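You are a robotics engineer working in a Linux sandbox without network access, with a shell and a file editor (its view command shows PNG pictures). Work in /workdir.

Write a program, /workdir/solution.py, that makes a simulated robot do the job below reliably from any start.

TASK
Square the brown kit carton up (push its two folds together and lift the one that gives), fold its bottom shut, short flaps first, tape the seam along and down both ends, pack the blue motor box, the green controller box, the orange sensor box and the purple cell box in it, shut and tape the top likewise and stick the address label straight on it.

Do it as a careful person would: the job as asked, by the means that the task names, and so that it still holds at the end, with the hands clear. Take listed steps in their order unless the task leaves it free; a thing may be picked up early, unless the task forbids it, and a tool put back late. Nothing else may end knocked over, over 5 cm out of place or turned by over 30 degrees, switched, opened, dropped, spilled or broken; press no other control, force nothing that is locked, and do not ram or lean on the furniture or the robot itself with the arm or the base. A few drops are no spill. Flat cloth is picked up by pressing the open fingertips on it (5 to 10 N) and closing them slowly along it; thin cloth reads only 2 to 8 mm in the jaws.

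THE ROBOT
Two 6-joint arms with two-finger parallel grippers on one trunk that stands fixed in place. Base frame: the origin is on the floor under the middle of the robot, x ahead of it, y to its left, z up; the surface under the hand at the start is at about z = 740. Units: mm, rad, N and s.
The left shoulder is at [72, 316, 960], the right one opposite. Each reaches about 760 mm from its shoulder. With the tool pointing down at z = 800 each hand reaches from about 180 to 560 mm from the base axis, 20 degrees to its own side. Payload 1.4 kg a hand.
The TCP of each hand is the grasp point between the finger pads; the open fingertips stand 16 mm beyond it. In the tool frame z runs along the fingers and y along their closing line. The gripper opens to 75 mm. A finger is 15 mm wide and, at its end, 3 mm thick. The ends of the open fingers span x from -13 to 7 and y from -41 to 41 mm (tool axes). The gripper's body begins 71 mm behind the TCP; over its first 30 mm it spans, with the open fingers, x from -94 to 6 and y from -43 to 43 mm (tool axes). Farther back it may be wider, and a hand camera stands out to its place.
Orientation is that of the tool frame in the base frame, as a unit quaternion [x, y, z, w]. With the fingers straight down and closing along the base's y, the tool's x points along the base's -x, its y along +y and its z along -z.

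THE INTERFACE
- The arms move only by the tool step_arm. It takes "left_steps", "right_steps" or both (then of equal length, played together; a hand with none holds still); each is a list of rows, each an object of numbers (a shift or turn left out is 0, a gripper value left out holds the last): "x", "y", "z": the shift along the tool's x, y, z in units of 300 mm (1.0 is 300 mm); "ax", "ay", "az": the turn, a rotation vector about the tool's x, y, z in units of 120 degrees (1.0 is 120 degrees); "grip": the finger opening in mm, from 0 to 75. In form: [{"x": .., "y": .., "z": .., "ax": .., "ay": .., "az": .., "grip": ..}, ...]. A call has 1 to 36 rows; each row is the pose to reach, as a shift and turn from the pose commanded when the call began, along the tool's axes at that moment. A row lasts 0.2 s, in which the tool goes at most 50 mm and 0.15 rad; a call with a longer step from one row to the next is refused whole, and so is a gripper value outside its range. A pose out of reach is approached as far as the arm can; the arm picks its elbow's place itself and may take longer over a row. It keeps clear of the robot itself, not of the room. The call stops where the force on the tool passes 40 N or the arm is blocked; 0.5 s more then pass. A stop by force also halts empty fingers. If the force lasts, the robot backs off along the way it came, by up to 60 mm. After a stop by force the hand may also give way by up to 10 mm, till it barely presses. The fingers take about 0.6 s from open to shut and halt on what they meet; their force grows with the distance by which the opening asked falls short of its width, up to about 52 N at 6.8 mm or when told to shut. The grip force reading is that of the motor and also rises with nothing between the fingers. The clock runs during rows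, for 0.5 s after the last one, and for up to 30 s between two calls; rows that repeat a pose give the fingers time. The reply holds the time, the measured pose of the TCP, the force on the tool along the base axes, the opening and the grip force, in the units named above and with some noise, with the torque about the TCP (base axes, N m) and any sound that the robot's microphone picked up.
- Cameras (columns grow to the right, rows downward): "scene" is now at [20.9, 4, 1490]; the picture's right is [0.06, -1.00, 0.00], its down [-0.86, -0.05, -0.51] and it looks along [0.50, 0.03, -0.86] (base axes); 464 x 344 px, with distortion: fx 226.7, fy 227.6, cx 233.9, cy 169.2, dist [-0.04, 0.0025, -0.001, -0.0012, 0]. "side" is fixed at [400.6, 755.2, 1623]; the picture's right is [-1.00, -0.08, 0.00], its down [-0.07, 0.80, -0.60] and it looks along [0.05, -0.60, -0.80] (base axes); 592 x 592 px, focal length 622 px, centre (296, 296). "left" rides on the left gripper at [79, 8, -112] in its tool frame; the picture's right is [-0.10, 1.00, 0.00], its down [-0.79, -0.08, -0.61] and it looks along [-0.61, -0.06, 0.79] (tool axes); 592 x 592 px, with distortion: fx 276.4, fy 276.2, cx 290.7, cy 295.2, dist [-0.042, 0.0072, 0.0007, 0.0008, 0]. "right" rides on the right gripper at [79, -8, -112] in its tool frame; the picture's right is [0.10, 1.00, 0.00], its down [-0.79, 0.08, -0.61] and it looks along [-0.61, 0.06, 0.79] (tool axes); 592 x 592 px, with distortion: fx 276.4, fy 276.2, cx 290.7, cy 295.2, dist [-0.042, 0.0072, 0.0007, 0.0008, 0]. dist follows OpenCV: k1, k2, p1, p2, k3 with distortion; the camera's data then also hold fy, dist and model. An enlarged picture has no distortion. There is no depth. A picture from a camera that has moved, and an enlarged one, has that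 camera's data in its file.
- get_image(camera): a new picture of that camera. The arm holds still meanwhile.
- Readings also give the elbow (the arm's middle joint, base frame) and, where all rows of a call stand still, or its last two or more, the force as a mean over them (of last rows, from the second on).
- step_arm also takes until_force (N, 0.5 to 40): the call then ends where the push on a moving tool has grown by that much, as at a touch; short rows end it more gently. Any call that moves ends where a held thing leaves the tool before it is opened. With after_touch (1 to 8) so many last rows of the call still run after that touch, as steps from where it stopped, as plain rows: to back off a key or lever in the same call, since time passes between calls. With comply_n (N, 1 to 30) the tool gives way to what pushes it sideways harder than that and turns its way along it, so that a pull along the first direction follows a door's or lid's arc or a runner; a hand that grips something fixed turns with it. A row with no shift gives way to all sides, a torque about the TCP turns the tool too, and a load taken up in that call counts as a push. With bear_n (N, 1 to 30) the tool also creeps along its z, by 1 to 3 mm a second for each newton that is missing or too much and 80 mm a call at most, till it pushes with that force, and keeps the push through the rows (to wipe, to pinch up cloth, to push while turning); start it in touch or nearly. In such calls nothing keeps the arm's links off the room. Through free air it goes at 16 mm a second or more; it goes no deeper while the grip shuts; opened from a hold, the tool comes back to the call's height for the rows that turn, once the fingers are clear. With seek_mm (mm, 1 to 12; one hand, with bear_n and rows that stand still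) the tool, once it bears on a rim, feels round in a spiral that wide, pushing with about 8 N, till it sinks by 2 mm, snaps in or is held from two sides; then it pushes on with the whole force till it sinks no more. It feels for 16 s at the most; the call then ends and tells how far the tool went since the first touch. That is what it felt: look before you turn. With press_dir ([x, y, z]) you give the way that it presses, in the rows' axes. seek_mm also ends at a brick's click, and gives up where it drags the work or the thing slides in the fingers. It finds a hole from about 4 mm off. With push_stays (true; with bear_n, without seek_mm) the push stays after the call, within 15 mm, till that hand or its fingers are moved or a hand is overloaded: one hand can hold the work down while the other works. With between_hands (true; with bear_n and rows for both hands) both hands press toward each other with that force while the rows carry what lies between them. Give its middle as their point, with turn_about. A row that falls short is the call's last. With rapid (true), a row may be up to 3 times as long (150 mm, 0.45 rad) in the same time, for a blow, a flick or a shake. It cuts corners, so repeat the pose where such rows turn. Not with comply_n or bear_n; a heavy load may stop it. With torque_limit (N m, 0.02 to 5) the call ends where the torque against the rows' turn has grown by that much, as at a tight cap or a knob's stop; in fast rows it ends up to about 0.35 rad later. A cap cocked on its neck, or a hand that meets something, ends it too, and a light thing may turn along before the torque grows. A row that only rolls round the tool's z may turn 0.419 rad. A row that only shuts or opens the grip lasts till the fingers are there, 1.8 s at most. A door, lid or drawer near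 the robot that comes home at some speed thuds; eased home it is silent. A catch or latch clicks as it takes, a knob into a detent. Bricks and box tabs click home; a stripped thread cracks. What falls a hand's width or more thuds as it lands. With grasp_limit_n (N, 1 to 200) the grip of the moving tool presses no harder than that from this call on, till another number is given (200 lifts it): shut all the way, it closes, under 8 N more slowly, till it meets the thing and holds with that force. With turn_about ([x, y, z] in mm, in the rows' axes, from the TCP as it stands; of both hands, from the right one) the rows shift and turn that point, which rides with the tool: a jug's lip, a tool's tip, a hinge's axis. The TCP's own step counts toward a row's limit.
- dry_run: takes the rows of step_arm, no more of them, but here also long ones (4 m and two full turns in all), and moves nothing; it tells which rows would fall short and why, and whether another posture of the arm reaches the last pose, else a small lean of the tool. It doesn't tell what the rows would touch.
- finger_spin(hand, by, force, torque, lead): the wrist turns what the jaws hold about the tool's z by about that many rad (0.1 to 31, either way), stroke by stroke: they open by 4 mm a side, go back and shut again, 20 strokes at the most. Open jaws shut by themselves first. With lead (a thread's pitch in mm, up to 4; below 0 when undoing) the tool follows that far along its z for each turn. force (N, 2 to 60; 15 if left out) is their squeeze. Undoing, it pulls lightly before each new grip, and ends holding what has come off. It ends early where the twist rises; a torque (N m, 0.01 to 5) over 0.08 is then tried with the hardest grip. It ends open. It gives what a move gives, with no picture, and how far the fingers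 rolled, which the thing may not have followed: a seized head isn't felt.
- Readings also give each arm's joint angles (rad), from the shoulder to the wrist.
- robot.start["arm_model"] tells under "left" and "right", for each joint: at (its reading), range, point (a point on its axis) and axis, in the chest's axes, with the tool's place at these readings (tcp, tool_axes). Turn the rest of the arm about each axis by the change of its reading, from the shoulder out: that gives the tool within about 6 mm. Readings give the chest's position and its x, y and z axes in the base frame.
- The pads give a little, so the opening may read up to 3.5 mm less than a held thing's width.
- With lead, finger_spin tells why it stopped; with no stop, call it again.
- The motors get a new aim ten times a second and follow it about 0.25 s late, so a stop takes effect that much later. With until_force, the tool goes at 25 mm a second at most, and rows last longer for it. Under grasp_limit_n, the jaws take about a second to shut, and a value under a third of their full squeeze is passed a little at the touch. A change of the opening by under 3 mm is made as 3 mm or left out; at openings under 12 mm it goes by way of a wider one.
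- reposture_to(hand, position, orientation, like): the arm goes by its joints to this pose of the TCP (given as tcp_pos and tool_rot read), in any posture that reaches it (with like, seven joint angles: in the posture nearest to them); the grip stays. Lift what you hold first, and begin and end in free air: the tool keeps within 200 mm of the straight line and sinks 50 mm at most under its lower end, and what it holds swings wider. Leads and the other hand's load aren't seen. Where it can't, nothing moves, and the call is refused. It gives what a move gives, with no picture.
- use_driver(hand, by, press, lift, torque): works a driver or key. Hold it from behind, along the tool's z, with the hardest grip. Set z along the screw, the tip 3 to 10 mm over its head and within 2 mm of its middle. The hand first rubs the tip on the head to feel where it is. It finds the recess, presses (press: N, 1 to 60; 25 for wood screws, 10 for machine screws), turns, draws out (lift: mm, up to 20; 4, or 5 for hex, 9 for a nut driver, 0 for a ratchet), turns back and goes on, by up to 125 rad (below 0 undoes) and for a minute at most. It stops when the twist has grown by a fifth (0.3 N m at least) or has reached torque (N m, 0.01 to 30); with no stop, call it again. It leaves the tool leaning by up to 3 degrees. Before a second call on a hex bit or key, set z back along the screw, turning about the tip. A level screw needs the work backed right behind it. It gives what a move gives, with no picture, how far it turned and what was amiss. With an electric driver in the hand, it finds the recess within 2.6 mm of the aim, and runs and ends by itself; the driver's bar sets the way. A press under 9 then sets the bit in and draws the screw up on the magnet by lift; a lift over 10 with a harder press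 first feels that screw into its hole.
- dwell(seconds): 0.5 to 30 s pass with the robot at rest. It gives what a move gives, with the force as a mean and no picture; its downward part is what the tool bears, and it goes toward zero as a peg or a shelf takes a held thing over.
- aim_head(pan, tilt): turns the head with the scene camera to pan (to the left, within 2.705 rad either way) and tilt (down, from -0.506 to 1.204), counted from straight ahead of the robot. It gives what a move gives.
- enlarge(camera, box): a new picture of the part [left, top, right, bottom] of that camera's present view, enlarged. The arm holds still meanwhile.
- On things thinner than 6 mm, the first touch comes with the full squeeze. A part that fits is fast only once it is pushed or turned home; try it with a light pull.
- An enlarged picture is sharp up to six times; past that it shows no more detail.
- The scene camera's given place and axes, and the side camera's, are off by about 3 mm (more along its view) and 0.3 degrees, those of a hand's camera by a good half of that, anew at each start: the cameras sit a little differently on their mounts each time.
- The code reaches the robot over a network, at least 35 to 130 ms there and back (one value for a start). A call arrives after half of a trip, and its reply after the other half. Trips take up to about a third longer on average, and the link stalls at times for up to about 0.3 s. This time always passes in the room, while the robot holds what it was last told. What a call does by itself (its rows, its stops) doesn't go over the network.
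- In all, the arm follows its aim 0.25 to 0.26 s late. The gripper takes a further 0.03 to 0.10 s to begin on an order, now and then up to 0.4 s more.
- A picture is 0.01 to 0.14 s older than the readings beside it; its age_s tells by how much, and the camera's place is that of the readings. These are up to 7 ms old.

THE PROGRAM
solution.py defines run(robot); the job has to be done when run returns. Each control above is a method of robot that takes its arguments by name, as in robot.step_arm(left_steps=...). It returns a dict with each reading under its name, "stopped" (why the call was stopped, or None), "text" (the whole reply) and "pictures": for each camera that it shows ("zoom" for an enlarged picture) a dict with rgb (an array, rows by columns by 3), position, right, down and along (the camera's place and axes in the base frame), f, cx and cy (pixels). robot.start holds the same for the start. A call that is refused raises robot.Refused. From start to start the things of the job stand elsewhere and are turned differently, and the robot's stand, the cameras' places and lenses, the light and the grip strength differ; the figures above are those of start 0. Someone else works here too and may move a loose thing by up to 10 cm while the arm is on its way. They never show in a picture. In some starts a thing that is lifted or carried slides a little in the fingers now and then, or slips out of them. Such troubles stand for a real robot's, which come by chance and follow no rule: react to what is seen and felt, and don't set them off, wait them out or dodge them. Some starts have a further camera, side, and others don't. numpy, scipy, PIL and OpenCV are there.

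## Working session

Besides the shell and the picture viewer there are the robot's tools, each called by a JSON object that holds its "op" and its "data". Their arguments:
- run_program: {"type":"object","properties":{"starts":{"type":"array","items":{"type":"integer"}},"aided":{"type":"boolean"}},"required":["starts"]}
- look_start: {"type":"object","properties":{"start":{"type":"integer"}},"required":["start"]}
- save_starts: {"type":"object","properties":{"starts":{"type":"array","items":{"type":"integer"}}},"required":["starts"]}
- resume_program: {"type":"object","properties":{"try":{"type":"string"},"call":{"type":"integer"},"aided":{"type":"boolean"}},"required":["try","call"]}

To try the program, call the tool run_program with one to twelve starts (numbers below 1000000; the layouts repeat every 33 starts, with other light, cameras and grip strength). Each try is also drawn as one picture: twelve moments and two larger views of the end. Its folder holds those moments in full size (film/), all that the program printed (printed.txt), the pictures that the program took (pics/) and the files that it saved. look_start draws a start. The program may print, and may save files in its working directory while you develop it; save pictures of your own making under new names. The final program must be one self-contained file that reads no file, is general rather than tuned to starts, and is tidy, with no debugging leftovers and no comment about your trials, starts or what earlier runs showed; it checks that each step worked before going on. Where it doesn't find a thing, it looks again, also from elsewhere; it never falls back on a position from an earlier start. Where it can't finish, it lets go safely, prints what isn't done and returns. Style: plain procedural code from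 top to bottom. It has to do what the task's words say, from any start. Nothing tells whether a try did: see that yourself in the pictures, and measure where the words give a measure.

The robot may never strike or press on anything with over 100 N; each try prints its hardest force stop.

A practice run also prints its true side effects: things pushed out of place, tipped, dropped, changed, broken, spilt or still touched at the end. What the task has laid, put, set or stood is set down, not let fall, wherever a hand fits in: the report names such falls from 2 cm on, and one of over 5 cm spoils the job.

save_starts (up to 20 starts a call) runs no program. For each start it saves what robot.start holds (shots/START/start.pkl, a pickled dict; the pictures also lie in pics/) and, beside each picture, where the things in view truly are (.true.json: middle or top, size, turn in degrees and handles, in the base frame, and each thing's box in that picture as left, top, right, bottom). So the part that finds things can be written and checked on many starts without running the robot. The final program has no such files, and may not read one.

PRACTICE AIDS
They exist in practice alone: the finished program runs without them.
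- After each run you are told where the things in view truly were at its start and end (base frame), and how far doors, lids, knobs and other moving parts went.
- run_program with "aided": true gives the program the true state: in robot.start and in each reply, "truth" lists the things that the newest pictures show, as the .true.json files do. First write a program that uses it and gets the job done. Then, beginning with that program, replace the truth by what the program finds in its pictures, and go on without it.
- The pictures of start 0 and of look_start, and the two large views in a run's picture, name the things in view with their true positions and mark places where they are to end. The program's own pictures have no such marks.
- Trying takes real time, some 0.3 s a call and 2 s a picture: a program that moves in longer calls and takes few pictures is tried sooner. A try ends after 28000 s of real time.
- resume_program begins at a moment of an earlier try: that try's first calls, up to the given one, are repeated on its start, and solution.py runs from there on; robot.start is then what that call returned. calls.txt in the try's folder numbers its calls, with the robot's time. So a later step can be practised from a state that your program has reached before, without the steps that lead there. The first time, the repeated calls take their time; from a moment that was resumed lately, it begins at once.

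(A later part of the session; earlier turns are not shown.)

```bash
cd /workdir && cat src/pack.py
```

```text
# ---------------------------------------------------------------- packing

# Two ways to fill the carton. For each box: where it goes along the carton (toward the hand's camera), in which row (1: away from
# the robot), how far from its middle it is held, and how far the hand leans away from its camera.
PLANS = ({"blue": (54, 1, -23, 13), "green": (-42, 1, 31, 0), "orange": (47, -1, -16, 13), "purple": (-31, -1, 20, 0)},
         {"blue": (-35, 1, 24, 0), "green": (-39, -1, 28, 0), "orange": (47, 1, -16, 13), "purple": (47, -1, -17, 13)})
FLOOR = TABLE + 2 * CARD


def box_hold(name, turn=0.0, lean=0.0, roll=0.0):
    """The tool's pose in the frame of a box that it holds across."""
    _, _, along, pitch = S["slots"][name]
    return pose(0 * Z, rot(Z, turn)) @ pose([along, 0, BOXES[name][0][2]], rot(X, roll) @ rot(Y, -pitch - lean) @ tool_axes(-Z, X))


def best_hold(name):
    """How easily a box can be taken where it lies, and the turn, lean and roll of the hand for that."""
    def ease(how):
        T = S["places"][name] @ box_hold(name, *how)
        return ease_of({"left": [T, shifted(T, 60 * Z)]}, 75, (name, "table"))

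    tilts = sorted(itertools.product((0, -8, 8, -16, 16, -24, 24), (0, -7, 7, -14, 14, -21, 21)), key=lambda t: math.hypot(t[0], 1.5 * t[1]))
    return easiest([(turn, *tilt) for tilt in tilts for turn in (0, 180)], ease, 5)


def leant(T, lean):
    """A pose of the left hand with the fingers turned so far away from the shoulder."""
    return pose(T[:3, 3], rot(np.cross(T[:3, 3] - (60, 300, 0), Z), lean) @ T[:3, :3])


def way_in(name, x, aside=0.0):
    """The tool's poses from over the carton down to a box's place. For the far row the hand leans away from the wall,
    so that the box lands on its inner edge; for the near row it stays upright, so that the wrist clears the far flap."""
    along, row, _, pitch = S["slots"][name]
    frame, half = pose([x[0], x[1], FLOOR], rot(Z, x[2])), BOXES[name][0]
    side = row * np.sign(frame[:3, 1] @ (frame[:3, 3] - (60, 300, 0)))
    along += aside * np.sign(along)
    across, slope = (74 - half[1], 25) if row > 0 else (42 - half[1] + aside, -3)
    edge = vec(0, -side * half[1], -half[2])
    last = pose(vec(along, side * across, 3) + edge * (1, 1, 0), rot(X, side * slope)) @ pose(-edge) @ box_hold(name)
    middle = shifted(last, vec(1.5 * pitch - 1.5, side * 0.8 * slope, 0) - last[:3, 3] * (1, 1, 0))
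    way = []
    for up, most in ((185, 30), (140, 16), (95, 4)):
        choices = [leant(frame @ shifted(middle, up * Z), lean) for lean in np.linspace(0, most, 5)]
        way.append(max(choices, key=lambda T: min(0.12, reach_margin("left", [T]))))
    return way + [frame @ T for T in (shifted(middle, 62 * Z), shifted(last, 42 * Z), last)]


def packing_ease(x):
    return min(120 * reach_margin("left", way_in(name, x)) for name in BOXES)


def draw_near(name):
    """Draws a box that lies too far off toward the left shoulder, with a fingertip on its top."""
    top = at(S["places"][name], BOXES[name][0] * Z)
    u = unit((top - (60, 300, 0)) * (1, 1, 0))

    def way(lean):
        return [tip_pose(top - back * u + up * Z, leaning(u, lean)) for back, up in ((0, 45), (0, 0), (70, 0), (70, 45))]

    score, lean = easiest((20, 30, 40, 50, 58), lambda lean: ease_of({"left": way(lean)}, 0, (name, "table")), 12)
    if score < 0:
        raise Trouble(f"the {name} box is out of reach")
    over, on, near, off = way(lean)
    travel({"left": over}, grips={"left": 0})
    move({"left": [on, pressing("left", on, -4 * Z), pressing("left", near, -4 * Z - 2 * u)]}, speed=70); show('drawn',['left'])
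    move({"left": [where("left"), off]}, speed=100)
    find(name, round_about(near, 200))


def pick_box(name):
    """Takes a box across with the left hand and lifts it; tells whether the hand holds it."""
    half, (score, how) = BOXES[name][0], best_hold(name)
    print('pick',name,*how,PLANS.index(S["slots"]),score)
    if score < -20:
        draw_near(name)
        return False
    hold = box_hold(name, *how)
    travel({"left": shifted(S["places"][name] @ hold, 60 * Z), "right": PARK["right"]}, grips={"left": 75}, hold=1)
    if look_closely("left", name) > 18:
        return False
    T = S["places"][name] @ hold
    move({"left": [shifted(T, 30 * Z), T]}, speed=100)
    settle({"left": T}); show('at',['left'])
    if where("left")[2, 3] < T[2, 3] + 6:
        move({}, grips={"left": 0}, grasp_limit_n=18); show('gripped',['left'])
    if abs(width("left") - 2 * half[1]) > 6:
        move({}, grips={"left": 75})
        move({"left": shifted(T, 60 * Z)})
        return False
    del S["things"][name]
    holding("left", inv(hold), np.pad(CORNERS * half, ((0, 0), (0, 1))), 0.8)
    move({"left": shifted(T, 60 * Z)}, speed=120); film('lifted',T[:3,3],300)
    return True


def lower_box(way):
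    """Takes the held box down into the carton; tells whether it has come down to the floor."""
    move({"left": way[1:3]}, speed=100)
    settle({"left": way[2]}); show('entering',['left'])
    move({"left": way[3:5]}, speed=80)
    settle({"left": way[4]}, 2.5, 1)
    move({"left": shifted(way[5], S["aim"]["left"][:3, 3] - way[4][:3, 3])}, speed=80)
    print('high',where("left")[2, 3] - way[5][2, 3])
    if where("left")[2, 3] > way[5][2, 3] + 13:
        return False
    settle({"left": way[5]}, 2.5, 1); show('in',['left']); film('in',way[-1][:3,3]+60*Z,380)
    return True


def pack_box(name):
    """Puts a box into the carton, a little farther out if it lands on another; tells whether it is in."""
    thick = 2 * BOXES[name][0][1]
    if not pick_box(name):
        return False
    for aside in (0, 3, 6):
        for _ in range(3):
            way = way_in(name, S["carton"][1], aside)
            if width("left") < thick - 6 or travel({"left": way[0]}) or carton_stayed(4):
                break
        packed = width("left") > thick - 6
        if not packed or lower_box(way) or aside == 6 or width("left") < thick - 6:
            break
        move({"left": way[-2::-1]}, speed=130)
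    S["held"], S["load"] = {}, {}
    move({}, grips={"left": thick + 8})
    if packed:
        move({"left": way[-2::-1]}, speed=130); tipsnap('out','left',290,290); print([(n[:5],t['centre'],t['yaw'],t['tilt']) for n,t in truth().items() if n.endswith(' box')], way[-1]@inv(box_hold(name))[:,3])
    return packed


def pack():
    def ease(slots):
        S["slots"] = slots
        return min(min(score, 5) - abs(how[1]) / 2 for score, how in map(best_hold, BOXES))

    S["slots"] = easiest(PLANS, ease, -1)[1]
    for name in BOXES:
        for attempt in range(6):
            bring_carton(packing_ease, (400, 380, 420, 360, 440), (-105, -112, -120, -98))
            if pack_box(name):
                break
            if attempt or name not in S["things"]:
                find(name, round_about(S["places"][name], 250))
        else:
            raise Trouble(f"I can't get the {name} box into the carton")
        mark(name)
        find_carton()
```

```bash
cd /workdir && sed -n 1,100p src/square.py; sed -n 30,84p src/label.py; tail -66 runs/107_start352/out.txt | head -15 | cut -c1-200; for d in runs/107_start* runs/099_start*; do echo -n "${d: -3}:$(grep -c 'tips upright' $d/out.txt)/$(grep -c 'tips lying' $d/out.txt) "; done
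```

```text
# ---------------------------------------------------------------- sliding the carton with the fingertips

EDGE = vec(6, 0, 16)
OTHER = {"left": "right", "right": "left"}


def leaning(u, inward, ahead=0.0):
    """Fingers down, leaning along u and closing along it, with the camera toward the robot."""
    return rot(u, ahead) @ tool_axes(math.tan(math.radians(inward)) * u - Z, np.cross(u, Z))


def from_side(hand, u, lean, ahead):
    """Fingers pointing down, inward from the hand's own side and a little ahead, with the camera outward."""
    inward = SIDE[hand] * u
    return rot(u, ahead) @ tool_axes(math.sin(math.radians(lean)) * inward - math.cos(math.radians(lean)) * Z, -inward)


def foot_of(x):
    """The spot under the middle of the lying carton's lowest wall, and the way along that wall."""
    u = heading(x[2])[0]
    return vec(x[0], x[1], TABLE) - SHORT / 2 * math.cos(math.radians(x[3])) * u, u


def tip_on_carton(hand, stance, x, ahead, lean, across):
    """A fingertip's pose on top of the flat carton, or else on a wall at the hand's own side, and the way that it presses."""
    o, u = foot_of(x)
    s, w = SIDE[hand], np.cross(Z, u)
    if stance == "lying" and x[3] < 45:
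        return tip_pose(o + (10 + across) * w + (20 - 90 * s) * u + (10 - 2 * s) * Z, leaning(u, s * (10 + lean), ahead)), -Z
    if stance == "lying":
        return tip_pose(o - s * (HALF[0] + 2) * u + 16 * Z, leaning(u, s * (35 + lean / 2), ahead)), s * u
    spot = vec(x[0], x[1], TABLE + (95 if stance == "bottom up" else 80)) + s * (HALF[1] + 2) * w
    return tip_pose(spot, from_side(hand, heading(0.4 * x[2] - 90 + 12 * s)[0], 48 + lean / 2, ahead)), -s * w


def slide_with_tips(goal):
    """Slides and turns the carton on the table with a fingertip of each hand on it."""
    stance, x = S["carton"]

    def on(hand, how, t, gap=0.0, up=0.0, push=0.0, pull=0.0):
        (T, into), (after, _) = (tip_on_carton(hand, stance, x + k * (goal - x), *how) for k in (t, t + 0.1))
        way = after[:3, 3] - T[:3, 3]
        return pressing(hand, shifted(T, up * Z - gap * into), push * into + pull * way / (np.linalg.norm(way) + 1))

    def ease(hand, how):
        keys = [on(hand, how, t, *off) for t in (0, 1) for off in ((15, 0), (22, 50))] + [on(hand, how, 0.5)]
        return ease_of({hand: keys}, 0, ("carton", "table"), {hand: [on(hand, how, t, 0, 0, 6, 3) for t in (0, 1)]})

    holds = [(ahead, lean, across) for lean in (0, 15, 28) for ahead in (0, 15, 30, -12) for across in (-40, 0, 32)]
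    chosen = {h: easiest(holds, lambda how: ease(h, how), 8) for h in HANDS}
    print('tips',stance,x,goal,chosen)
    if min(score for score, _ in chosen.values()) < -20:
        raise Trouble("the carton is out of the hands' reach")

    def both(*step):
        return {h: on(h, chosen[h][1], *step) for h in HANDS}

    travel(both(0, 22, 50), grips={h: 0 for h in HANDS})
    if not carton_stayed(12):
        return
    pull = 3 if x[3] < 45 else 1.5 if ("front", TOP) in S["flaps"] else 0.5
    together([both(0, 15), both(0, -2), both(0, 0, 0, 6)], speed=100)
    goals = {h: at(where(h), TIP) + at(both(1)[h], TIP) - at(both(0)[h], TIP) for h in HANDS}
    together([both(t, 0, 0, 6, pull) for t in (0.05, 0.25, 0.5, 0.75, 1)], speed=100); show('slid'); film('slid')
    for _ in range(3):
        lags = {h: np.clip((goals[h] - at(where(h), TIP)) * (1, 1, 0), -12, 12) for h in HANDS}; print('lags',lags)
        if np.abs(list(lags.values())).max() > 4:
            move({h: shifted(S["aim"][h], lags[h]) for h in HANDS}, speed=100)
    now = {h: where(h) for h in HANDS}
    move({h: [T, shifted(T, both(1, 15)[h][:3, 3] - both(1)[h][:3, 3])] for h, T in now.items()}, speed=120)
    back_off()
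    carton_is(stance, goal)
    find_carton()


def slide_till(ease, places, least=8):
    """Slides the carton with the fingertips to the first of some places where a step is easy, if it isn't where it stands."""
    stance, x = S["carton"][0], carton_toward(places[0][2])

    def easy(x):
        return min(carton_room(stance, x), ease(x))

    if easy(x) > least:
        return
    best, goal = easiest([vec(*place, x[3]) for place in places], easy, least + 8)
    print('slide till',x,goal,best)
    for _ in range(6):
        if easy(S["carton"][1]) > min(least - 3, best - 6):
            return
        slide_with_tips(vec(*goal[:3], S["carton"][1][3]))
    if easy(S["carton"][1]) < -30:
        raise Trouble("I can't slide the carton to where I can work on it")


# ---------------------------------------------------------------- squaring the carton up

FORK = 26.0

    """A hand's fingertips on the label's middle line; the right ones lie across it."""
    P = label_place(x)
    R = leaning(-P[:3, 1], 0, 30) if hand == "right" else from_side("left", heading(-62)[0], 30, 0)
    return pressing(hand, tip_pose(at(P, (along, 0, up)), R, EDGE), -push * Z, EDGE)


def laying_ease(x, slant):
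    right = [laying(x, slant, 45, 35), laying(x, slant, 4), shifted(laying(x, slant, 4, 40), -70 * heading(x[2])[0]), on_label("right", x, 52, 40)]
    pressed = {"left": [on_label("left", x, 25, 0, 7)], "right": [on_label("right", x, along, 0, 8) for along in (-52, 52)]}
    return ease_of({"right": right, "left": [on_label("left", x, 25, 50)]}, 10, pressed=pressed)


def label_seen(T):
    """The label's pose near a pose as the head's camera shows it, and the share of it that is white."""
    pic = picture("scene", at(T, CORNERS * (110, 100, 20)))
    _, strength, light = colours(pic)
    free = ~pic["hidden"] | (light > np.percentile(light, 90))
    white = np.clip((0.07 - strength) / 0.03, -1, 1) * np.clip(light / np.percentile(light, 97) * 3 - 1, 0, 1) - 0.4
    seen, paper = match(pic, [T], [(CORNERS * LABEL, white * free)])
    note('label',(pic,T)); print(f"[{DEV['n']}] label seen",table_numbers(inv(T)@seen),share_of(white, paper)+0.4)
    return seen, share_of(white, paper) + 0.4


def take_label(how):
    """Pinches the label's near end and peels it off the feeder; tells whether the feeder is empty then."""
    L = S["places"]["label"]

    def hold(back, up=0.0):
        return L @ pose([-back, 0, up]) @ label_hold(*how)

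    def on_feeder():
        return see_label(picture("scene", at(L, CORNERS * (150, 150, 40))), round_about(L, 170))

    travel({**PARK, "right": hold(40, 40)}, grips={"right": 30})
    seen = on_feeder(); print('label before', seen is not None and table_numbers(inv(L)@seen))
    if seen is None or gap(seen, L)[0] > 10:
        if gap(find("label", round_about(L, 250)), L)[0] > 10:
            return False
        travel({"right": hold(40, 40)})
    move({"right": hold(30)}, speed=100)
    settle({"right": hold(30)}, 1.0)
    move({"right": shifted(S["aim"]["right"], 30 * L[:3, 0])}, speed=80)
    settle({"right": hold(0)})
    move({}, grips={"right": 0}, grasp_limit_n=20); show('pinched', ['right'])
    move({"right": hold(20, 10)}, speed=50)
    move({"right": hold(40, 90)}, speed=70)
    travel({"right": laying(S["carton"][1], how[0], 45, 35)}, hold=1)
    return on_feeder() is None


def lay_label(slant):
    """Sets the label's far end down, lowers the rest after it, lets go of it and presses it on all along."""
    if not carton_stayed(5):
        travel({"right": laying(carton_toward(35), slant, 45, 35)})
    x = S["carton"][1]
pinch (15, 25) 25.0
slide till [435.  -22.6 -22.5  88.2] [420.   20.   32.   88.2] 24.15363310950578
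tips upright [435.  -22.6 -22.5  88.2] [420.   20.   32.   88.2] {'left': (np.float64(25.0), (0, 0, -40)), 'right': (np.float64(25.0), (0, 0, -40))}
[422] stayed [ 0.   0.  -0.2  0. ] 0.94 was [ 0.3 -0.2 -0.2  0.1] 0.93
[424] slid l tip [380.   89.  818.8] off [-10.9  22.  -22.9] roff [4.6 4.7 2.9] F [ 2.4  4.5 -0.8] w 0.0 m 0.64 
[424] slid r tip [458.5 -47.6 821. ] off [ 18.2 -28.1  -8.7] roff [-5.2 -2.4 -3.9] F [-3.  -4.3  0.8] w 0.0 m 0.63 
[425] slid carton ([443.0, 119.0, 792.0], 24.0, 90) bbf=90.0 btf=90.3 bw=92.6 fbf=90.0 ftf=89.7 lbf=89.7 ltf=98.4 lw=87.4 rtf=90.0
lags {'left': array([-3. , -1.9,  0. ]), 'right': array([ 2.1, -0.1,  0. ])}
lags {'left': array([-3. , -1.9,  0. ]), 'right': array([ 2.1, -0.1,  0. ])}
lags {'left': array([-3. , -1.9,  0. ]), 'right': array([ 2.1, -0.1,  0. ])}
[430] SEEN upright [479.8  48.8  24.4  87.8] share 0.95 
tips upright [479.8  48.8  24.4  87.8] [420.   20.   32.   87.8] {'left': (np.float64(25.0), (0, 0, -40)), 'right': (np.float64(25.0), (0, 0, -40))}
[432] stayed [ 0.4  0.5  0.2 -0. ] 0.93 was [ 0.   0.3  0.2 -0. ] 0.96
[434] slid l tip [375.8  88.2 818.1] off [-16.   23.3 -25.9] roff [4.7 6.3 3. ] F [1.1 5.1 0. ] w 0.0 m 0.65 
[434] slid r tip [446.3 -52.4 810.1] off [ 19.8 -25.2 -11.8] roff [-5.  -2.9 -3.3] F [ 6.3 -3.9 -0.7] w 0.0 m 0.64 
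342:1/0 343:1/0 344:1/1 345:1/1 346:1/1 347:1/1 348:1/2 349:1/1 350:1/1 351:1/0 352:6/1 353:1/0 297:1/2 299:0/1 301:1/1 302:0/6 303:1/1 306:0/2 307:1/1 308:1/2 320:1/0 321:1/2 324:1/1 326:1/0 
```

```bash
cd /workdir && ls && cat src/tape.py
```

```text
a1.py
a10.py
a11.py
a12.py
a13.py
a14.py
a15.py
a16.py
a17.py
a18.py
a19.py
a2.py
a20.py
a21.py
a22.py
a23.py
a24.py
a25.py
a3.py
a4.py
a5.py
a6.py
a7.py
a8.py
a9.py
b1.py
b2.py
b3.py
b4.py
b5.py
b6.py
b7.py
b8.py
c1.py
c2.py
c3.py
c4.py
d1.py
d2.py
d3.py
dry.py
dry_all.py
dsum.py
e1.py
e2.py
e3.py
e_bal.py
e_bg.py
e_or.py
e_turn.py
ed.py
ends.py
exp
f1.py
f2.py
f3.py
f4.py
f5.py
final.py
final_solution.py
g1.py
g2.py
g3.py
g4.py
g5.py
g6.py
g7.py
h1.py
h10.py
h11.py
h2.py
h3.py
h4.py
h5.py
h6.py
h7.py
h8.py
h9.py
i1.py
i2.py
j1.py
j2.py
j3.py
j4.py
j5.py
k1.py
k2.py
k3.py
k4.py
k5.py
l1.py
l2.py
l3.py
l4.py
l5.py
l6.py
l7.py
lay.py
lib.py
m1.py
m2.py
m3.py
m4.py
m5.py
mk.py
p1.py
p2.py
p3.py
p4.py
pics
runs
sheet.py
shots
solution.py
src
src_bak1
src_bak2
src_bak3
src_bak4
src_bak5
src_bak6
start0
t1.py
t2.py
t3.py
t4.py
t5.py
t6.py
t7.py
t8.py
t9.py
tab.py
taped.pkl
taped_104.pkl
taped_107.pkl
tm.py
u1.py
v


# ---------------------------------------------------------------- the tape gun

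GUN_HOLD = pose([-196, 33.5, -4], tool_axes(vec(0.2, 0, -0.98), X))
GUN_BALLS = np.array([[0, 0, z, 14] for z in (-13, 13)] + [[x, 33.5, 0, 18] for x in (-235, -260, -285)] + [[-32, 14, 0, 28]]
                     + [[-107 + 28 * math.cos(a), 58.5 + 28 * math.sin(a), z, 27] for a in range(6) for z in (-5, 5)], float)
GUN_WEIGHT, ROLLER, HANDLE = (4.4, (-112, 42, -3)), 12.0, 22.0


def gun_ease(ways, hold, but="easel"):
    """How much room the gun, and the hand that holds it so, have at some poses."""
    balls = np.vstack([np.column_stack([at(G, GUN_BALLS[:, :3]), GUN_BALLS[:, 3]]) for G in ways])
    but = ("gun", "table", but)
    return min(distance(balls, blocks_but(but)), ease_of({"right": [G @ hold for G in ways]}, 40, but))


def carry_hold(ways):
    """A hold from above, the other way round than for taping, that the arm can keep through these poses of the gun."""
    holds = [pose([back, 33.5, -4], rot(Y, -lean) @ tool_axes(-Z, -X)) for back, lean in ((-202, 20), (-199, 30), (-208, 10))]
    return easiest(holds, lambda hold: gun_ease(ways, hold), 8)


def gun_way(A, B):
    """Poses of the gun on a low way from one place to another, round the feeder."""
    A, B = (G @ pose(ROLL) for G in (A, B))
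    ways = []
    for t, turn, ahead in itertools.product((0.5, 0.2, 0.8), (0.5, 0.2, 0.8), (0, -30, -60)):
        middle = pose(blend(A, B, t)[:3, 3] + ahead * X, blend(A, B, turn)[:3, :3])
        ways.append([shifted(blend(P, Q, k), 24 * Z) @ pose(-ROLL) for P, Q in ((A, middle), (middle, B)) for k in (0, 0.33, 0.67, 1)])
    return easiest(ways, lambda way: carry_hold(way)[0], 8)


def gun_rest():
    """A place for the gun well out of the carton's way, and turned so that the hand can take it the way it tapes."""
    y, z = S["places"]["label"][1, 3], S["places"]["gun"][2, 3]
    places = [pose([S["edge"] + ahead, y + aside, z], rot(Z, yaw)) @ pose(-ROLL)
              for aside in range(-40, 201, 30) for ahead in (60, 45, 80, 110) for yaw in (72, 60, 84, 48)]

    def ease(G):
        return min(gun_ease([G, shifted(G, 60 * Z)], GUN_HOLD), carry_hold([G])[0])

    roomy = list(itertools.islice((G for G in places if ease(G) > 10), 10)) or [easiest(places, ease)[1]]
    return easiest(roomy, lambda G: gun_way(S["places"]["gun"], G)[0], 6)[1]


def take_gun(hold):
    """Grips the gun's handle; gives the tool's pose in the gun's frame, or None if the gun has been moved or was missed."""
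    travel({"right": shifted(S["places"]["gun"] @ hold, 60 * Z)}, grips={"right": 50}, hold=1)
    if look_closely("right", "gun") > 18:
        return None
    T = S["places"]["gun"] @ hold
    move({"right": [shifted(T, 35 * Z), T]}, speed=100)
    settle({"right": T}); show('at gun',['right'])
    if where("right")[2, 3] < T[2, 3] + 8:
        move({}, grips={"right": 0}, grasp_limit_n=200); show('gripped',['right'])
    if not has_gun():
        move({}, grips={"right": 50})
        move({"right": shifted(T, 60 * Z)})
        return None
    S.setdefault("home", S["places"]["gun"])
    hold = inv(S["places"]["gun"]) @ where("right")
    hold[1, 3] = GUN_HOLD[1, 3]
    del S["things"]["gun"]
    holding("right", inv(hold), GUN_BALLS, *GUN_WEIGHT)
    return hold


def has_gun():
    return abs(width("right") - HANDLE) < 4


def lay_gun(G, hold):
    """Lowers the gun onto the table and lets go of it."""
    if has_gun():
        move({"right": shifted(G @ hold, 1 * Z)}, speed=70)
        settle({"right": G @ hold}, 2.5, 1); show('laid',['right'])
    S["load"], S["held"] = {}, {}
    move({}, grips={"right": 50})
    move({"right": shifted(G @ hold, 60 * Z)})
    it_is("gun", G)


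def bring_gun(place):
    """Carries the gun, just clear of the top, to the place that a function gives."""
    for _ in range(6):
        goal = place()
        way = gun_way(S["places"]["gun"], goal)[1]; print('gun to',table_numbers(goal))
        hold = take_gun(carry_hold(way)[1])
        if hold is None:
            continue
        move({"right": [G @ hold for G in way]}, speed=130)
        lay_gun(goal, hold)
        if look_closely("right", "gun") < 18:
            return
    raise Trouble("I can't move the tape gun")


def gun_home():
    """Where the gun was taken from, or as near to that as other things now allow."""
    shifts = sorted(itertools.product(range(-24, 25, 12), repeat=2), key=np.linalg.norm)
    return easiest([shifted(S["home"], (a, b, 0)) for a, b in shifts], lambda G: carry_hold([G])[0], 8)[1]


def core_in_hand(hold):
    """The pose of the roll's red core in the tool's frame as the hand's camera shows it, or None; it can slide only between the jaws' faces."""
    pic, core = picture("right"), pose(ROLL + 27.5 * Z, rot(X, 90))
    red = hued(pic, 1, 10, 0.1)
    red -= 0.3 * (1 - np.abs(red)) * np.clip(colours(pic)[2] / 60 - 1, 0, 1)
    parts = [(at(inv(core), corners), red) for corners in (CORNERS * (64.5, 10, 15.5) + (-234.5, 33.5, 0), disc(ROLL, 36.5, [27.5]))]
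    T, pixels = match(pic, [where("right") @ inv(hold) @ core @ pose(0 * Z, rot(Z, turn)) for turn in (0, -8, 8)], parts, 3)
    print('in hand', table_numbers(inv(core) @ hold @ inv(where("right")) @ T), share_of(red, pixels))
    return inv(where("right")) @ T if share_of(red, pixels) > 0.3 else None


def hold_now(hold, first):
    """The hold on the gun, allowing for how far it has slid since it was first seen in the hand, and whether that is little."""
    now = core_in_hand(hold)
    if first is None or now is None:
        return hold, has_gun()
    along, across, _ = (inv(first) @ now)[:3, 3]
    far, turn = math.hypot(along, across), rotvec(first[:3, :3].T @ now[:3, :3])[2]
    slid = pose([along, across, 0], spin(turn * Z * (far > 18 and abs(turn) > 0.12))) if far > 4 else np.eye(4)
    return hold @ first @ inv(first @ slid), has_gun() and abs(along) < 12 and abs(across) < 5


# ---------------------------------------------------------------- taping

END = HALF[0] + ROLLER
LEGS = {"bottom up": -58.0, "upright": -49.0}
BLADE_CLEAR = 50.0


def gun_on(o, u, w, along, up, lean):
    """The gun's pose with its roller so far toward the robot from the seam's middle and so high, and its handle leaning back."""
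    x = -(rot(w, -lean) @ Z)
    return pose(o - along * u + (2 + up) * Z, np.column_stack([x, np.cross(-w, x), -w]))


def sealing_ease(stance, x):
    (o, u, w), down = mouth(stance, x), LEGS[stance]
    stops = ((-END - 28, -45, 3, 0), (-END, down, 3, 6), (-END, 20, 7, 0), (END + 14, 14, BLADE_CLEAR, 0), (END, down, BLADE_CLEAR, -6),
             (END + 40, -30, 38, 0))
    ways = [gun_on(o, u, w, *stop[:3]) for stop in stops]
    pressed = [pressing("right", G @ GUN_HOLD, -stop[3] * u + 4 * Z, inv(GUN_HOLD)[:3, 3]) for G, stop in zip(ways, stops)]
    return min(long_flaps_ease(stance, x), gun_ease(ways, GUN_HOLD, "carton"), 120 * reach_margin("right", pressed))


def tape_seam(taken, first):
    """Rolls tape up the far end, along the seam and down the near end, and cuts it, while the left fingers hold the carton down.
    Tells whether it was heard to unroll at the far end and not to break before the cut."""
    (o, u, w), down = mouth(*S["carton"]), LEGS[S["carton"][0]]
    axes, trim, finger, hold = np.column_stack([-u, -w, Z]), np.zeros(3), where("left"), hold_now(taken, first)[0]

    def roll(stops, free=(), within=6.0, speed=70):
        """Goes by stops (along, up, lean, push along, push up), and makes up for what the roller lags on the free axes.
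        It aims a little to the left, as the loaded arm yields to the right. Gives where the roller has come to."""
        for _ in range(3):
            tools = [gun_on(o + np.interp(s[0], (-END, 0), (5, 1.5)) * w, u, w, *s[:3]) @ hold for s in stops]
            stopped = move({"right": [pressing("right", T, axes @ (trim + (s[3], 0, s[4])), inv(hold)[:3, 3]) for T, s in zip(tools, stops)],
                            "left": [pressing("left", finger, 0.8 * s[3] * u - 20 * Z, EDGE, HOLD_DOWN) for s in stops]}, speed=speed, turn=0.5)
            if not has_gun():
                raise Trouble("the tape gun has slipped out of the hand")
            stops = stops[-1:]
            if stopped:
                print('STOPPED',stopped)
                for hand in HANDS:
                    start_afresh(hand)
                continue
            print(f"[{DEV['n']}] {np.array(stops[0])} at {((G:=where('right')@inv(hold))[:3,3]-o-2*Z)@axes} lean {math.degrees(math.atan2(G[:3,0]@u,-G[2,0])):.0f} roll {math.degrees(math.asin(G[2,2])):.0f} trim {trim} F {force('right')@axes} L {(at(where('left'),EDGE)-o-2*Z)@axes} apart {between(*(arm_balls(h,where(h),width(h)) for h in HANDS)):.0f}",[l for l in S['reply']['text'].split('\n') if 'hear' in l])
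            if not free:
                break
            lag, need = shortfall("right", tools[-1], inv(hold)[:3, 3], axes[:, free].T)
            trim[list(free)] = np.clip(trim[list(free)] + 0.7 * need, -2.5, 2.5)
            if np.abs(lag).max() < within:
                break
        return ((where("right") @ inv(hold))[:3, 3] - o - 2 * Z) @ axes

    for press in (6, 7.5, 9):
        S["heard"] = ""
        roll([(-END - 28, -45, 3, 0, 0), (-END - 14, down, 3, 0, 0)], (1, 2), speed=120)
        roll([(-END, down, 3, 0, 0), (-END, down, 3, press, 0)])
        wall = roll([(-END, -13, 3, press, 0.8)], (1, 2), 10)[0]
        o -= max(0, wall + END - 3) * u
        if "rip" in S["heard"]:
            break
    else:
        roll([(-END - 30, -20, 3, 0, 0)], speed=120)
        return False
    for inward in (26, 45):
        roll([(-END, -6, 4, 2, 0.8), (-END + 3, 20, 7, 0.8, 0.8), (-END + inward, 20, 10, 0.8, 0)], (0, 1, 2), 9)
        trim[2] = 0
        if roll([(-END + inward, ROLLER, 10, 0.8, -8)], (0, 1), 16)[2] > -5:
            break
        trim[:] = 0
    roll([(-30, ROLLER, 10, 0.8, -8)], (0, 1), 10); film('mid',o,400)
    hold, trim[0] = hold_now(taken, first)[0], min(0, trim[0])
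    finger = finger_across(o, u, w, -48, 0, along=10)
    move({"left": [where("left"), shifted(where("left"), 18 * Z), shifted(finger, 18 * Z), finger]}, speed=120)
    finger = where("left")
    roll([(-30, ROLLER, 10, 0.8, -8)])
    roll([(50, ROLLER, 20, 0.8, -8), (END - 43, ROLLER, 45, 0.8, -7)], (0, 1), 10)
    on_top = roll([(END - 25, ROLLER, BLADE_CLEAR, 0.8, -7)])[2] > 0
    round_edge = [(END - 18, ROLLER, BLADE_CLEAR, 0.5, -2), (END - 10, ROLLER + 6, BLADE_CLEAR, 0.5, 0), (END + 14, ROLLER + 2, BLADE_CLEAR, 0.5, 0)]
    roll(round_edge * int(on_top) + [(END + 14, -19, BLADE_CLEAR, 0, -0.5)], (0, 1, 2), 6)
    trim[0] = 0
    roll([(END, -19, BLADE_CLEAR, 0, 0), (END, -19, BLADE_CLEAR, -6, 0)])
    roll([(END, down, BLADE_CLEAR, -6, -0.8)], (1, 2), 10); film('down',o-END*u,400)
    whole, S["heard"] = "snap" not in S["heard"], ""
    for lean in (41, 37, 33, 28):
        roll([(END, down, lean, -5, 0)])
        if "snap" in S["heard"]:
            break
    trim[:] = 0
    roll([(END + 4, down, 38, 0, 0), (END + 40, -30, 38, 0, 0), (END + 40, 45, 28, 0, 0)], speed=120); film('off',o,400)
    return whole


def return_gun(hold):
    """Takes the gun back to where it lay. If its head has sunk in the jaws, that is set down first, and the handle lowered round it."""
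    rest, level = S["places"]["gun"], pose(hold[:3, 3], GUN_HOLD[:3, :3])
    if has_gun():
        holding("right", inv(hold), GUN_BALLS, *GUN_WEIGHT)
        sunk = max(0.0, math.degrees(rotvec(level[:3, :3] @ hold[:3, :3].T)[1]))
        tilted = [turned(rest, at(rest, [ROLLER, 0, -26]), rest[:3, 1], sunk * k) for k in np.linspace(1, 0, 2 + int(sunk / 10))[:-1]]
        way = [pose(at(G, hold[:3, 3]), (rest @ level)[:3, :3]) for G in tilted]
        travel({"right": shifted(way[0], 70 * Z)})
        if sunk > 8:
            move({"right": way}, speed=70); show('pivoted',['right']); film('pivoted',rest[:3,3],500)
    lay_gun(rest, level)


def lift_gun(goal):
    """Takes the gun up and to a pose, anew if it slides in the jaws on the way; gives the hold on it and how it was first seen in the hand."""
    for _ in range(8):
        if gun_ease([S["places"]["gun"], shifted(S["places"]["gun"], 60 * Z)], GUN_HOLD) < -5:
            bring_gun(gun_rest)
        taken = take_gun(GUN_HOLD)
        if taken is None:
            continue
        first = core_in_hand(taken)
        move({"right": shifted(S["places"]["gun"] @ taken, 70 * Z)}, speed=100)
        hold, firm = hold_now(taken, first)
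        if firm:
            travel({"right": goal @ hold}, hold=2)
            hold, firm = hold_now(taken, first)
        if firm:
            return taken, first
        return_gun(hold)
        look_closely("right", "gun")
    raise Trouble("I can't take the tape gun")


def seal(end):
    """Folds the long flaps and tapes them down. Tells whether they stay down under one strip from end to end."""
    stance = S["carton"][0]
    for _ in range(4):
        bring_carton(lambda x: sealing_ease(stance, x), (430, 415, 445, 400, 460), (-22, -28, -15))
        travel(pushing(on_long_flaps(*mouth(*S["carton"]), -28), 0, 40), grips={"left": 0, "right": 70})
        if carton_stayed():
            break
    if not fold_long_flaps(end):
        return False
    mark('long%d' % end)
    o, u, w = mouth(*S["carton"])
    taken, first = lift_gun(shifted(gun_on(o, u, w, -END - 30, -20, 3), -60 * w))
    whole = tape_seam(taken, first); print('WHOLE', whole)
    move({"left": [where("left"), shifted(where("left"), 65 * Z)]}, speed=120)
    travel({"left": PARK["left"]})
    return_gun(hold_now(taken, first)[0])
    find_carton(folds=[folded(LONG_FLAPS, end, 50)])
    return whole and S["flaps"]["front", end] == 90


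def shut(end):
    """Folds an end shut, short flaps first, and tapes it. Short flaps that stand in the long ones' way are folded again for longer."""
    for seconds in (10, 16, 24, 30, 30):
        if long_flaps_stand():
            if not fold_short_flaps(end, seconds):
                continue
            mark('short%d' % end)
        if seal(end):
            return
    raise Trouble("I can't get the flaps shut and taped")
```

```bash
cd /workdir && cat final.py && grep -n "def slide_till" -A70 src/*.py | cut -c1-200 | head -150
```

```text
#!/usr/bin/env python3
"""Builds the final program (no development calls) from src/ as final_solution.py."""
import ast, re, builtins
DEVS = {'note', 'report', 'report_thing', 'show', 'snap', 'tell', 'film', 'mark', 'tipsnap', 'trace'}
HEAD = '''"""Makes up the kit carton, packs it, tapes it shut and labels it.

The carton is squared up, turned bottom up, folded and taped, turned upright, packed, folded and taped again, and labelled.
The arms are soft, so pushes are made by commanding a pose beyond the contact. All places come from the cameras, which are
first matched to the arms by looking at the flat carton. Poses are 4 x 4 matrices in the base frame, in mm; S holds what is known.
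"""
'''
def strip(text, names):
    lines = text.split('\n'); cuts = {}
    dev = lambda s: isinstance(s, ast.Expr) and isinstance(s.value, ast.Call) and getattr(s.value.func, 'id', None) in names
    for node in ast.walk(ast.parse(text)):
        if isinstance(node, ast.If) and all(map(dev, node.body)) and not node.orelse or dev(node):
            assert node.lineno == node.end_lineno, lines[node.lineno - 1]
            cuts[node.lineno - 1] = min(cuts.get(node.lineno - 1, 999), node.col_offset)
    out = []
    for k, line in enumerate(lines):
        if k in cuts:
            rest = ast.parse(line[cuts[k]:]).body
            assert all(dev(s) or isinstance(s, ast.If) for s in rest), line
            line = line[:cuts[k]].rstrip('; ')
            if not line: continue
        out.append(line)
    return '\n'.join(out)
txt = HEAD + ''.join(strip(open('/workdir/src/' + p).read(), DEVS | ({'print'} if p != 'main.py' else set())) for p in open('/workdir/src/ORDER').read().split())
txt = re.sub(r'\n{4,}', '\n\n\n', txt)
tree = ast.parse(txt)
stored = {n.id for n in ast.walk(tree) if isinstance(n, ast.Name) and isinstance(n.ctx, ast.Store)} | {n.name for n in ast.walk(tree) if isinstance(n, (ast.FunctionDef, ast.ClassDef, ast.ExceptHandler))} | {n.arg for n in ast.walk(tree) if isinstance(n, ast.arg)} | {(a.asname or a.name) for n in ast.walk(tree) if isinstance(n, (ast.Import, ast.ImportFrom)) for a in n.names}
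loaded = {n.id for n in ast.walk(tree) if isinstance(n, ast.Name) and isinstance(n.ctx, ast.Load)}
print('undefined', loaded - stored - set(dir(builtins)))
print('unused', stored - loaded)
for f in ast.walk(tree):
    if isinstance(f, ast.FunctionDef):
        st = {n.id for n in ast.walk(f) if isinstance(n, ast.Name) and isinstance(n.ctx, ast.Store)} | {a.arg for a in f.args.args}
        un = st - {n.id for n in ast.walk(f) if isinstance(n, ast.Name) and isinstance(n.ctx, ast.Load)} - {'_'}
        if un: print('unused in', f.name, un)
top = [n.name for n in tree.body if isinstance(n, ast.FunctionDef)]
print('twice', {n for n in top if top.count(n) > 1}, 'lines', txt.count('\n'), 'widest', max(map(len, txt.split('\n'))))
open('/workdir/final_solution.py', 'w').write(txt)
src/square.py:78:def slide_till(ease, places, least=8):
src/square.py-79-    """Slides the carton with the fingertips to the first of some places where a step is easy, if it isn't where it stands."""
src/square.py-80-    stance, x = S["carton"][0], carton_toward(places[0][2])
src/square.py-81-
src/square.py-82-    def easy(x):
src/square.py-83-        return min(carton_room(stance, x), ease(x))
src/square.py-84-
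src/square.py-85-    if easy(x) > least:
src/square.py-86-        return
src/square.py-87-    best, goal = easiest([vec(*place, x[3]) for place in places], easy, least + 8)
src/square.py-88-    print('slide till',x,goal,best)
src/square.py-89-    for _ in range(6):
src/square.py-90-        if easy(S["carton"][1]) > min(least - 3, best - 6):
src/square.py-91-            return
src/square.py-92-        slide_with_tips(vec(*goal[:3], S["carton"][1][3]))
src/square.py-93-    if easy(S["carton"][1]) < -30:
src/square.py-94-        raise Trouble("I can't slide the carton to where I can work on it")
src/square.py-95-
src/square.py-96-
src/square.py-97-# ---------------------------------------------------------------- squaring the carton up
src/square.py-98-
src/square.py-99-FORK = 26.0
src/square.py-100-
src/square.py-101-
src/square.py-102-def swinging(x):
src/square.py-103-    """The hand that has to swing the walls toward the square, and the angle at which its wall stands."""
src/square.py-104-    return ("left", 180 - x[3]) if x[3] > 90 else ("right", x[3] * (x[3] > 4))
src/square.py-105-
src/square.py-106-
src/square.py-107-def fold_poses(x, height=8.0):
src/square.py-108-    """The pose of the hand that stops the carton at its foot, that of the swinging hand at an angle of its wall, and the way to its side.
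src/square.py-109-    Shut fingers push on a flat carton's fold; a fold that has risen is taken between the open fingertips."""
src/square.py-110-    (o, u), (hand, start) = foot_of(x), swinging(x)
src/square.py-111-    out = -SIDE[hand] * u
src/square.py-112-
src/square.py-113-    def arc(angle, hinge=o + (LONG / 2 + 2) * out + (7.5 if start else height) * Z):
src/square.py-114-        fold = hinge + SHORT * (math.cos(math.radians(angle)) * out + math.sin(math.radians(angle)) * Z)
src/square.py-115-        astride = FORK * ((0.41 + 0.57 / math.tan(math.radians(np.clip(angle, 55, 110)))) * out + 0.29 * Z)
src/square.py-116-        return tip_pose(fold - (astride if start else min(5, angle / 2.4) * Z), leaning(u, 35 * SIDE[hand]))
src/square.py-117-
src/square.py-118-    return tip_pose(o - 118 * out, leaning(u, -35 * SIDE[hand])), arc, out
src/square.py-119-
src/square.py-120-
src/square.py-121-def squaring_ease(x):
src/square.py-122-    hand, start = swinging(x)
src/square.py-123-    stop, arc, out = fold_poses(x)
src/square.py-124-    first = shifted(arc(start), (28 if start else 8) * out)
src/square.py-125-    keys = {OTHER[hand]: [shifted(stop, 90 * Z), stop, shifted(stop, 120 * Z - 100 * out)], hand: [shifted(first, 60 * Z), first, arc(98), arc(140)]}
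src/square.py-126-    pressed = {OTHER[hand]: [pressing(OTHER[hand], stop, 16 * out - 23 * Z)],
src/square.py-127-               hand: [pressing(hand, arc(start), (-10 if start else -32) * out), pressing(hand, arc(140), -2 * out - 12 * Z)]}
src/square.py-128-    return ease_of(keys, 0, ("carton", "table"), pressed)
src/square.py-129-
src/square.py-130-
src/square.py-131-def swing_walls(height):
src/square.py-132-    """Pushes the two folds together, lifts the one that gives and takes it over past the square, so that the carton stays up.
src/square.py-133-    Tells how that went."""
src/square.py-134-    x = S["carton"][1]
src/square.py-135-    hand, start = swinging(x)
src/square.py-136-    other = OTHER[hand]
src/square.py-137-    stop, arc, out = fold_poses(x, height)
src/square.py-138-    first = shifted(arc(start), (14 if start else 6) * out)
src/square.py-139-    travel({other: shifted(stop, 90 * Z), hand: shifted(first, 60 * Z)}, grips={other: 0, hand: FORK * (start > 0)})
src/square.py-140-    if not carton_stayed(4):
src/square.py-141-        return "moved"
src/square.py-142-    if move({other: [shifted(stop, 15 * Z), shifted(stop, -5 * Z)], hand: [shifted(first, 15 * Z), first]}, speed=90):
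src/square.py-143-        back_off()
src/square.py-144-        find_carton()
src/square.py-145-        return "blocked"
src/square.py-146-    settle({hand: first}, 0.8)
src/square.py-147-    lag = (S["aim"][hand][:3, 3] - first[:3, 3]) * Z
src/square.py-148-    stop = tip_pose(at(where(other), TIP), stop[:3, :3])
```

```bash
cd /workdir && sed -n 1,77p src/square.py
```

```text
# ---------------------------------------------------------------- sliding the carton with the fingertips

EDGE = vec(6, 0, 16)
OTHER = {"left": "right", "right": "left"}


def leaning(u, inward, ahead=0.0):
    """Fingers down, leaning along u and closing along it, with the camera toward the robot."""
    return rot(u, ahead) @ tool_axes(math.tan(math.radians(inward)) * u - Z, np.cross(u, Z))


def from_side(hand, u, lean, ahead):
    """Fingers pointing down, inward from the hand's own side and a little ahead, with the camera outward."""
    inward = SIDE[hand] * u
    return rot(u, ahead) @ tool_axes(math.sin(math.radians(lean)) * inward - math.cos(math.radians(lean)) * Z, -inward)


def foot_of(x):
    """The spot under the middle of the lying carton's lowest wall, and the way along that wall."""
    u = heading(x[2])[0]
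    return vec(x[0], x[1], TABLE) - SHORT / 2 * math.cos(math.radians(x[3])) * u, u


def tip_on_carton(hand, stance, x, ahead, lean, across):
    """A fingertip's pose on top of the flat carton, or else on a wall at the hand's own side, and the way that it presses."""
    o, u = foot_of(x)
    s, w = SIDE[hand], np.cross(Z, u)
    if stance == "lying" and x[3] < 45:
        return tip_pose(o + (10 + across) * w + (20 - 90 * s) * u + (10 - 2 * s) * Z, leaning(u, s * (10 + lean), ahead)), -Z
    if stance == "lying":
        return tip_pose(o - s * (HALF[0] + 2) * u + 16 * Z, leaning(u, s * (35 + lean / 2), ahead)), s * u
    spot = vec(x[0], x[1], TABLE + (95 if stance == "bottom up" else 80)) + s * (HALF[1] + 2) * w
    return tip_pose(spot, from_side(hand, heading(0.4 * x[2] - 90 + 12 * s)[0], 48 + lean / 2, ahead)), -s * w


def slide_with_tips(goal):
    """Slides and turns the carton on the table with a fingertip of each hand on it."""
    stance, x = S["carton"]

    def on(hand, how, t, gap=0.0, up=0.0, push=0.0, pull=0.0):
        (T, into), (after, _) = (tip_on_carton(hand, stance, x + k * (goal - x), *how) for k in (t, t + 0.1))
        way = after[:3, 3] - T[:3, 3]
        return pressing(hand, shifted(T, up * Z - gap * into), push * into + pull * way / (np.linalg.norm(way) + 1))

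    def ease(hand, how):
        keys = [on(hand, how, t, *off) for t in (0, 1) for off in ((15, 0), (22, 50))] + [on(hand, how, 0.5)]
        return ease_of({hand: keys}, 0, ("carton", "table"), {hand: [on(hand, how, t, 0, 0, 6, 3) for t in (0, 1)]})

    holds = [(ahead, lean, across) for lean in (0, 15, 28) for ahead in (0, 15, 30, -12) for across in (-40, 0, 32)]
    chosen = {h: easiest(holds, lambda how: ease(h, how), 8) for h in HANDS}
    print('tips',stance,x,goal,chosen)
    if min(score for score, _ in chosen.values()) < -20:
        raise Trouble("the carton is out of the hands' reach")

    def both(*step):
        return {h: on(h, chosen[h][1], *step) for h in HANDS}

    travel(both(0, 22, 50), grips={h: 0 for h in HANDS})
    if not carton_stayed(12):
        return
    pull = 3 if x[3] < 45 else 1.5 if ("front", TOP) in S["flaps"] else 0.5
    together([both(0, 15), both(0, -2), both(0, 0, 0, 6)], speed=100)
    goals = {h: at(where(h), TIP) + at(both(1)[h], TIP) - at(both(0)[h], TIP) for h in HANDS}
    together([both(t, 0, 0, 6, pull) for t in (0.05, 0.25, 0.5, 0.75, 1)], speed=100); show('slid'); film('slid')
    for _ in range(3):
        lags = {h: np.clip((goals[h] - at(where(h), TIP)) * (1, 1, 0), -12, 12) for h in HANDS}; print('lags',lags)
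        if np.abs(list(lags.values())).max() > 4:
            move({h: shifted(S["aim"][h], lags[h]) for h in HANDS}, speed=100)
    now = {h: where(h) for h in HANDS}
    move({h: [T, shifted(T, both(1, 15)[h][:3, 3] - both(1)[h][:3, 3])] for h, T in now.items()}, speed=120)
    back_off()
    carton_is(stance, goal)
    find_carton()
```

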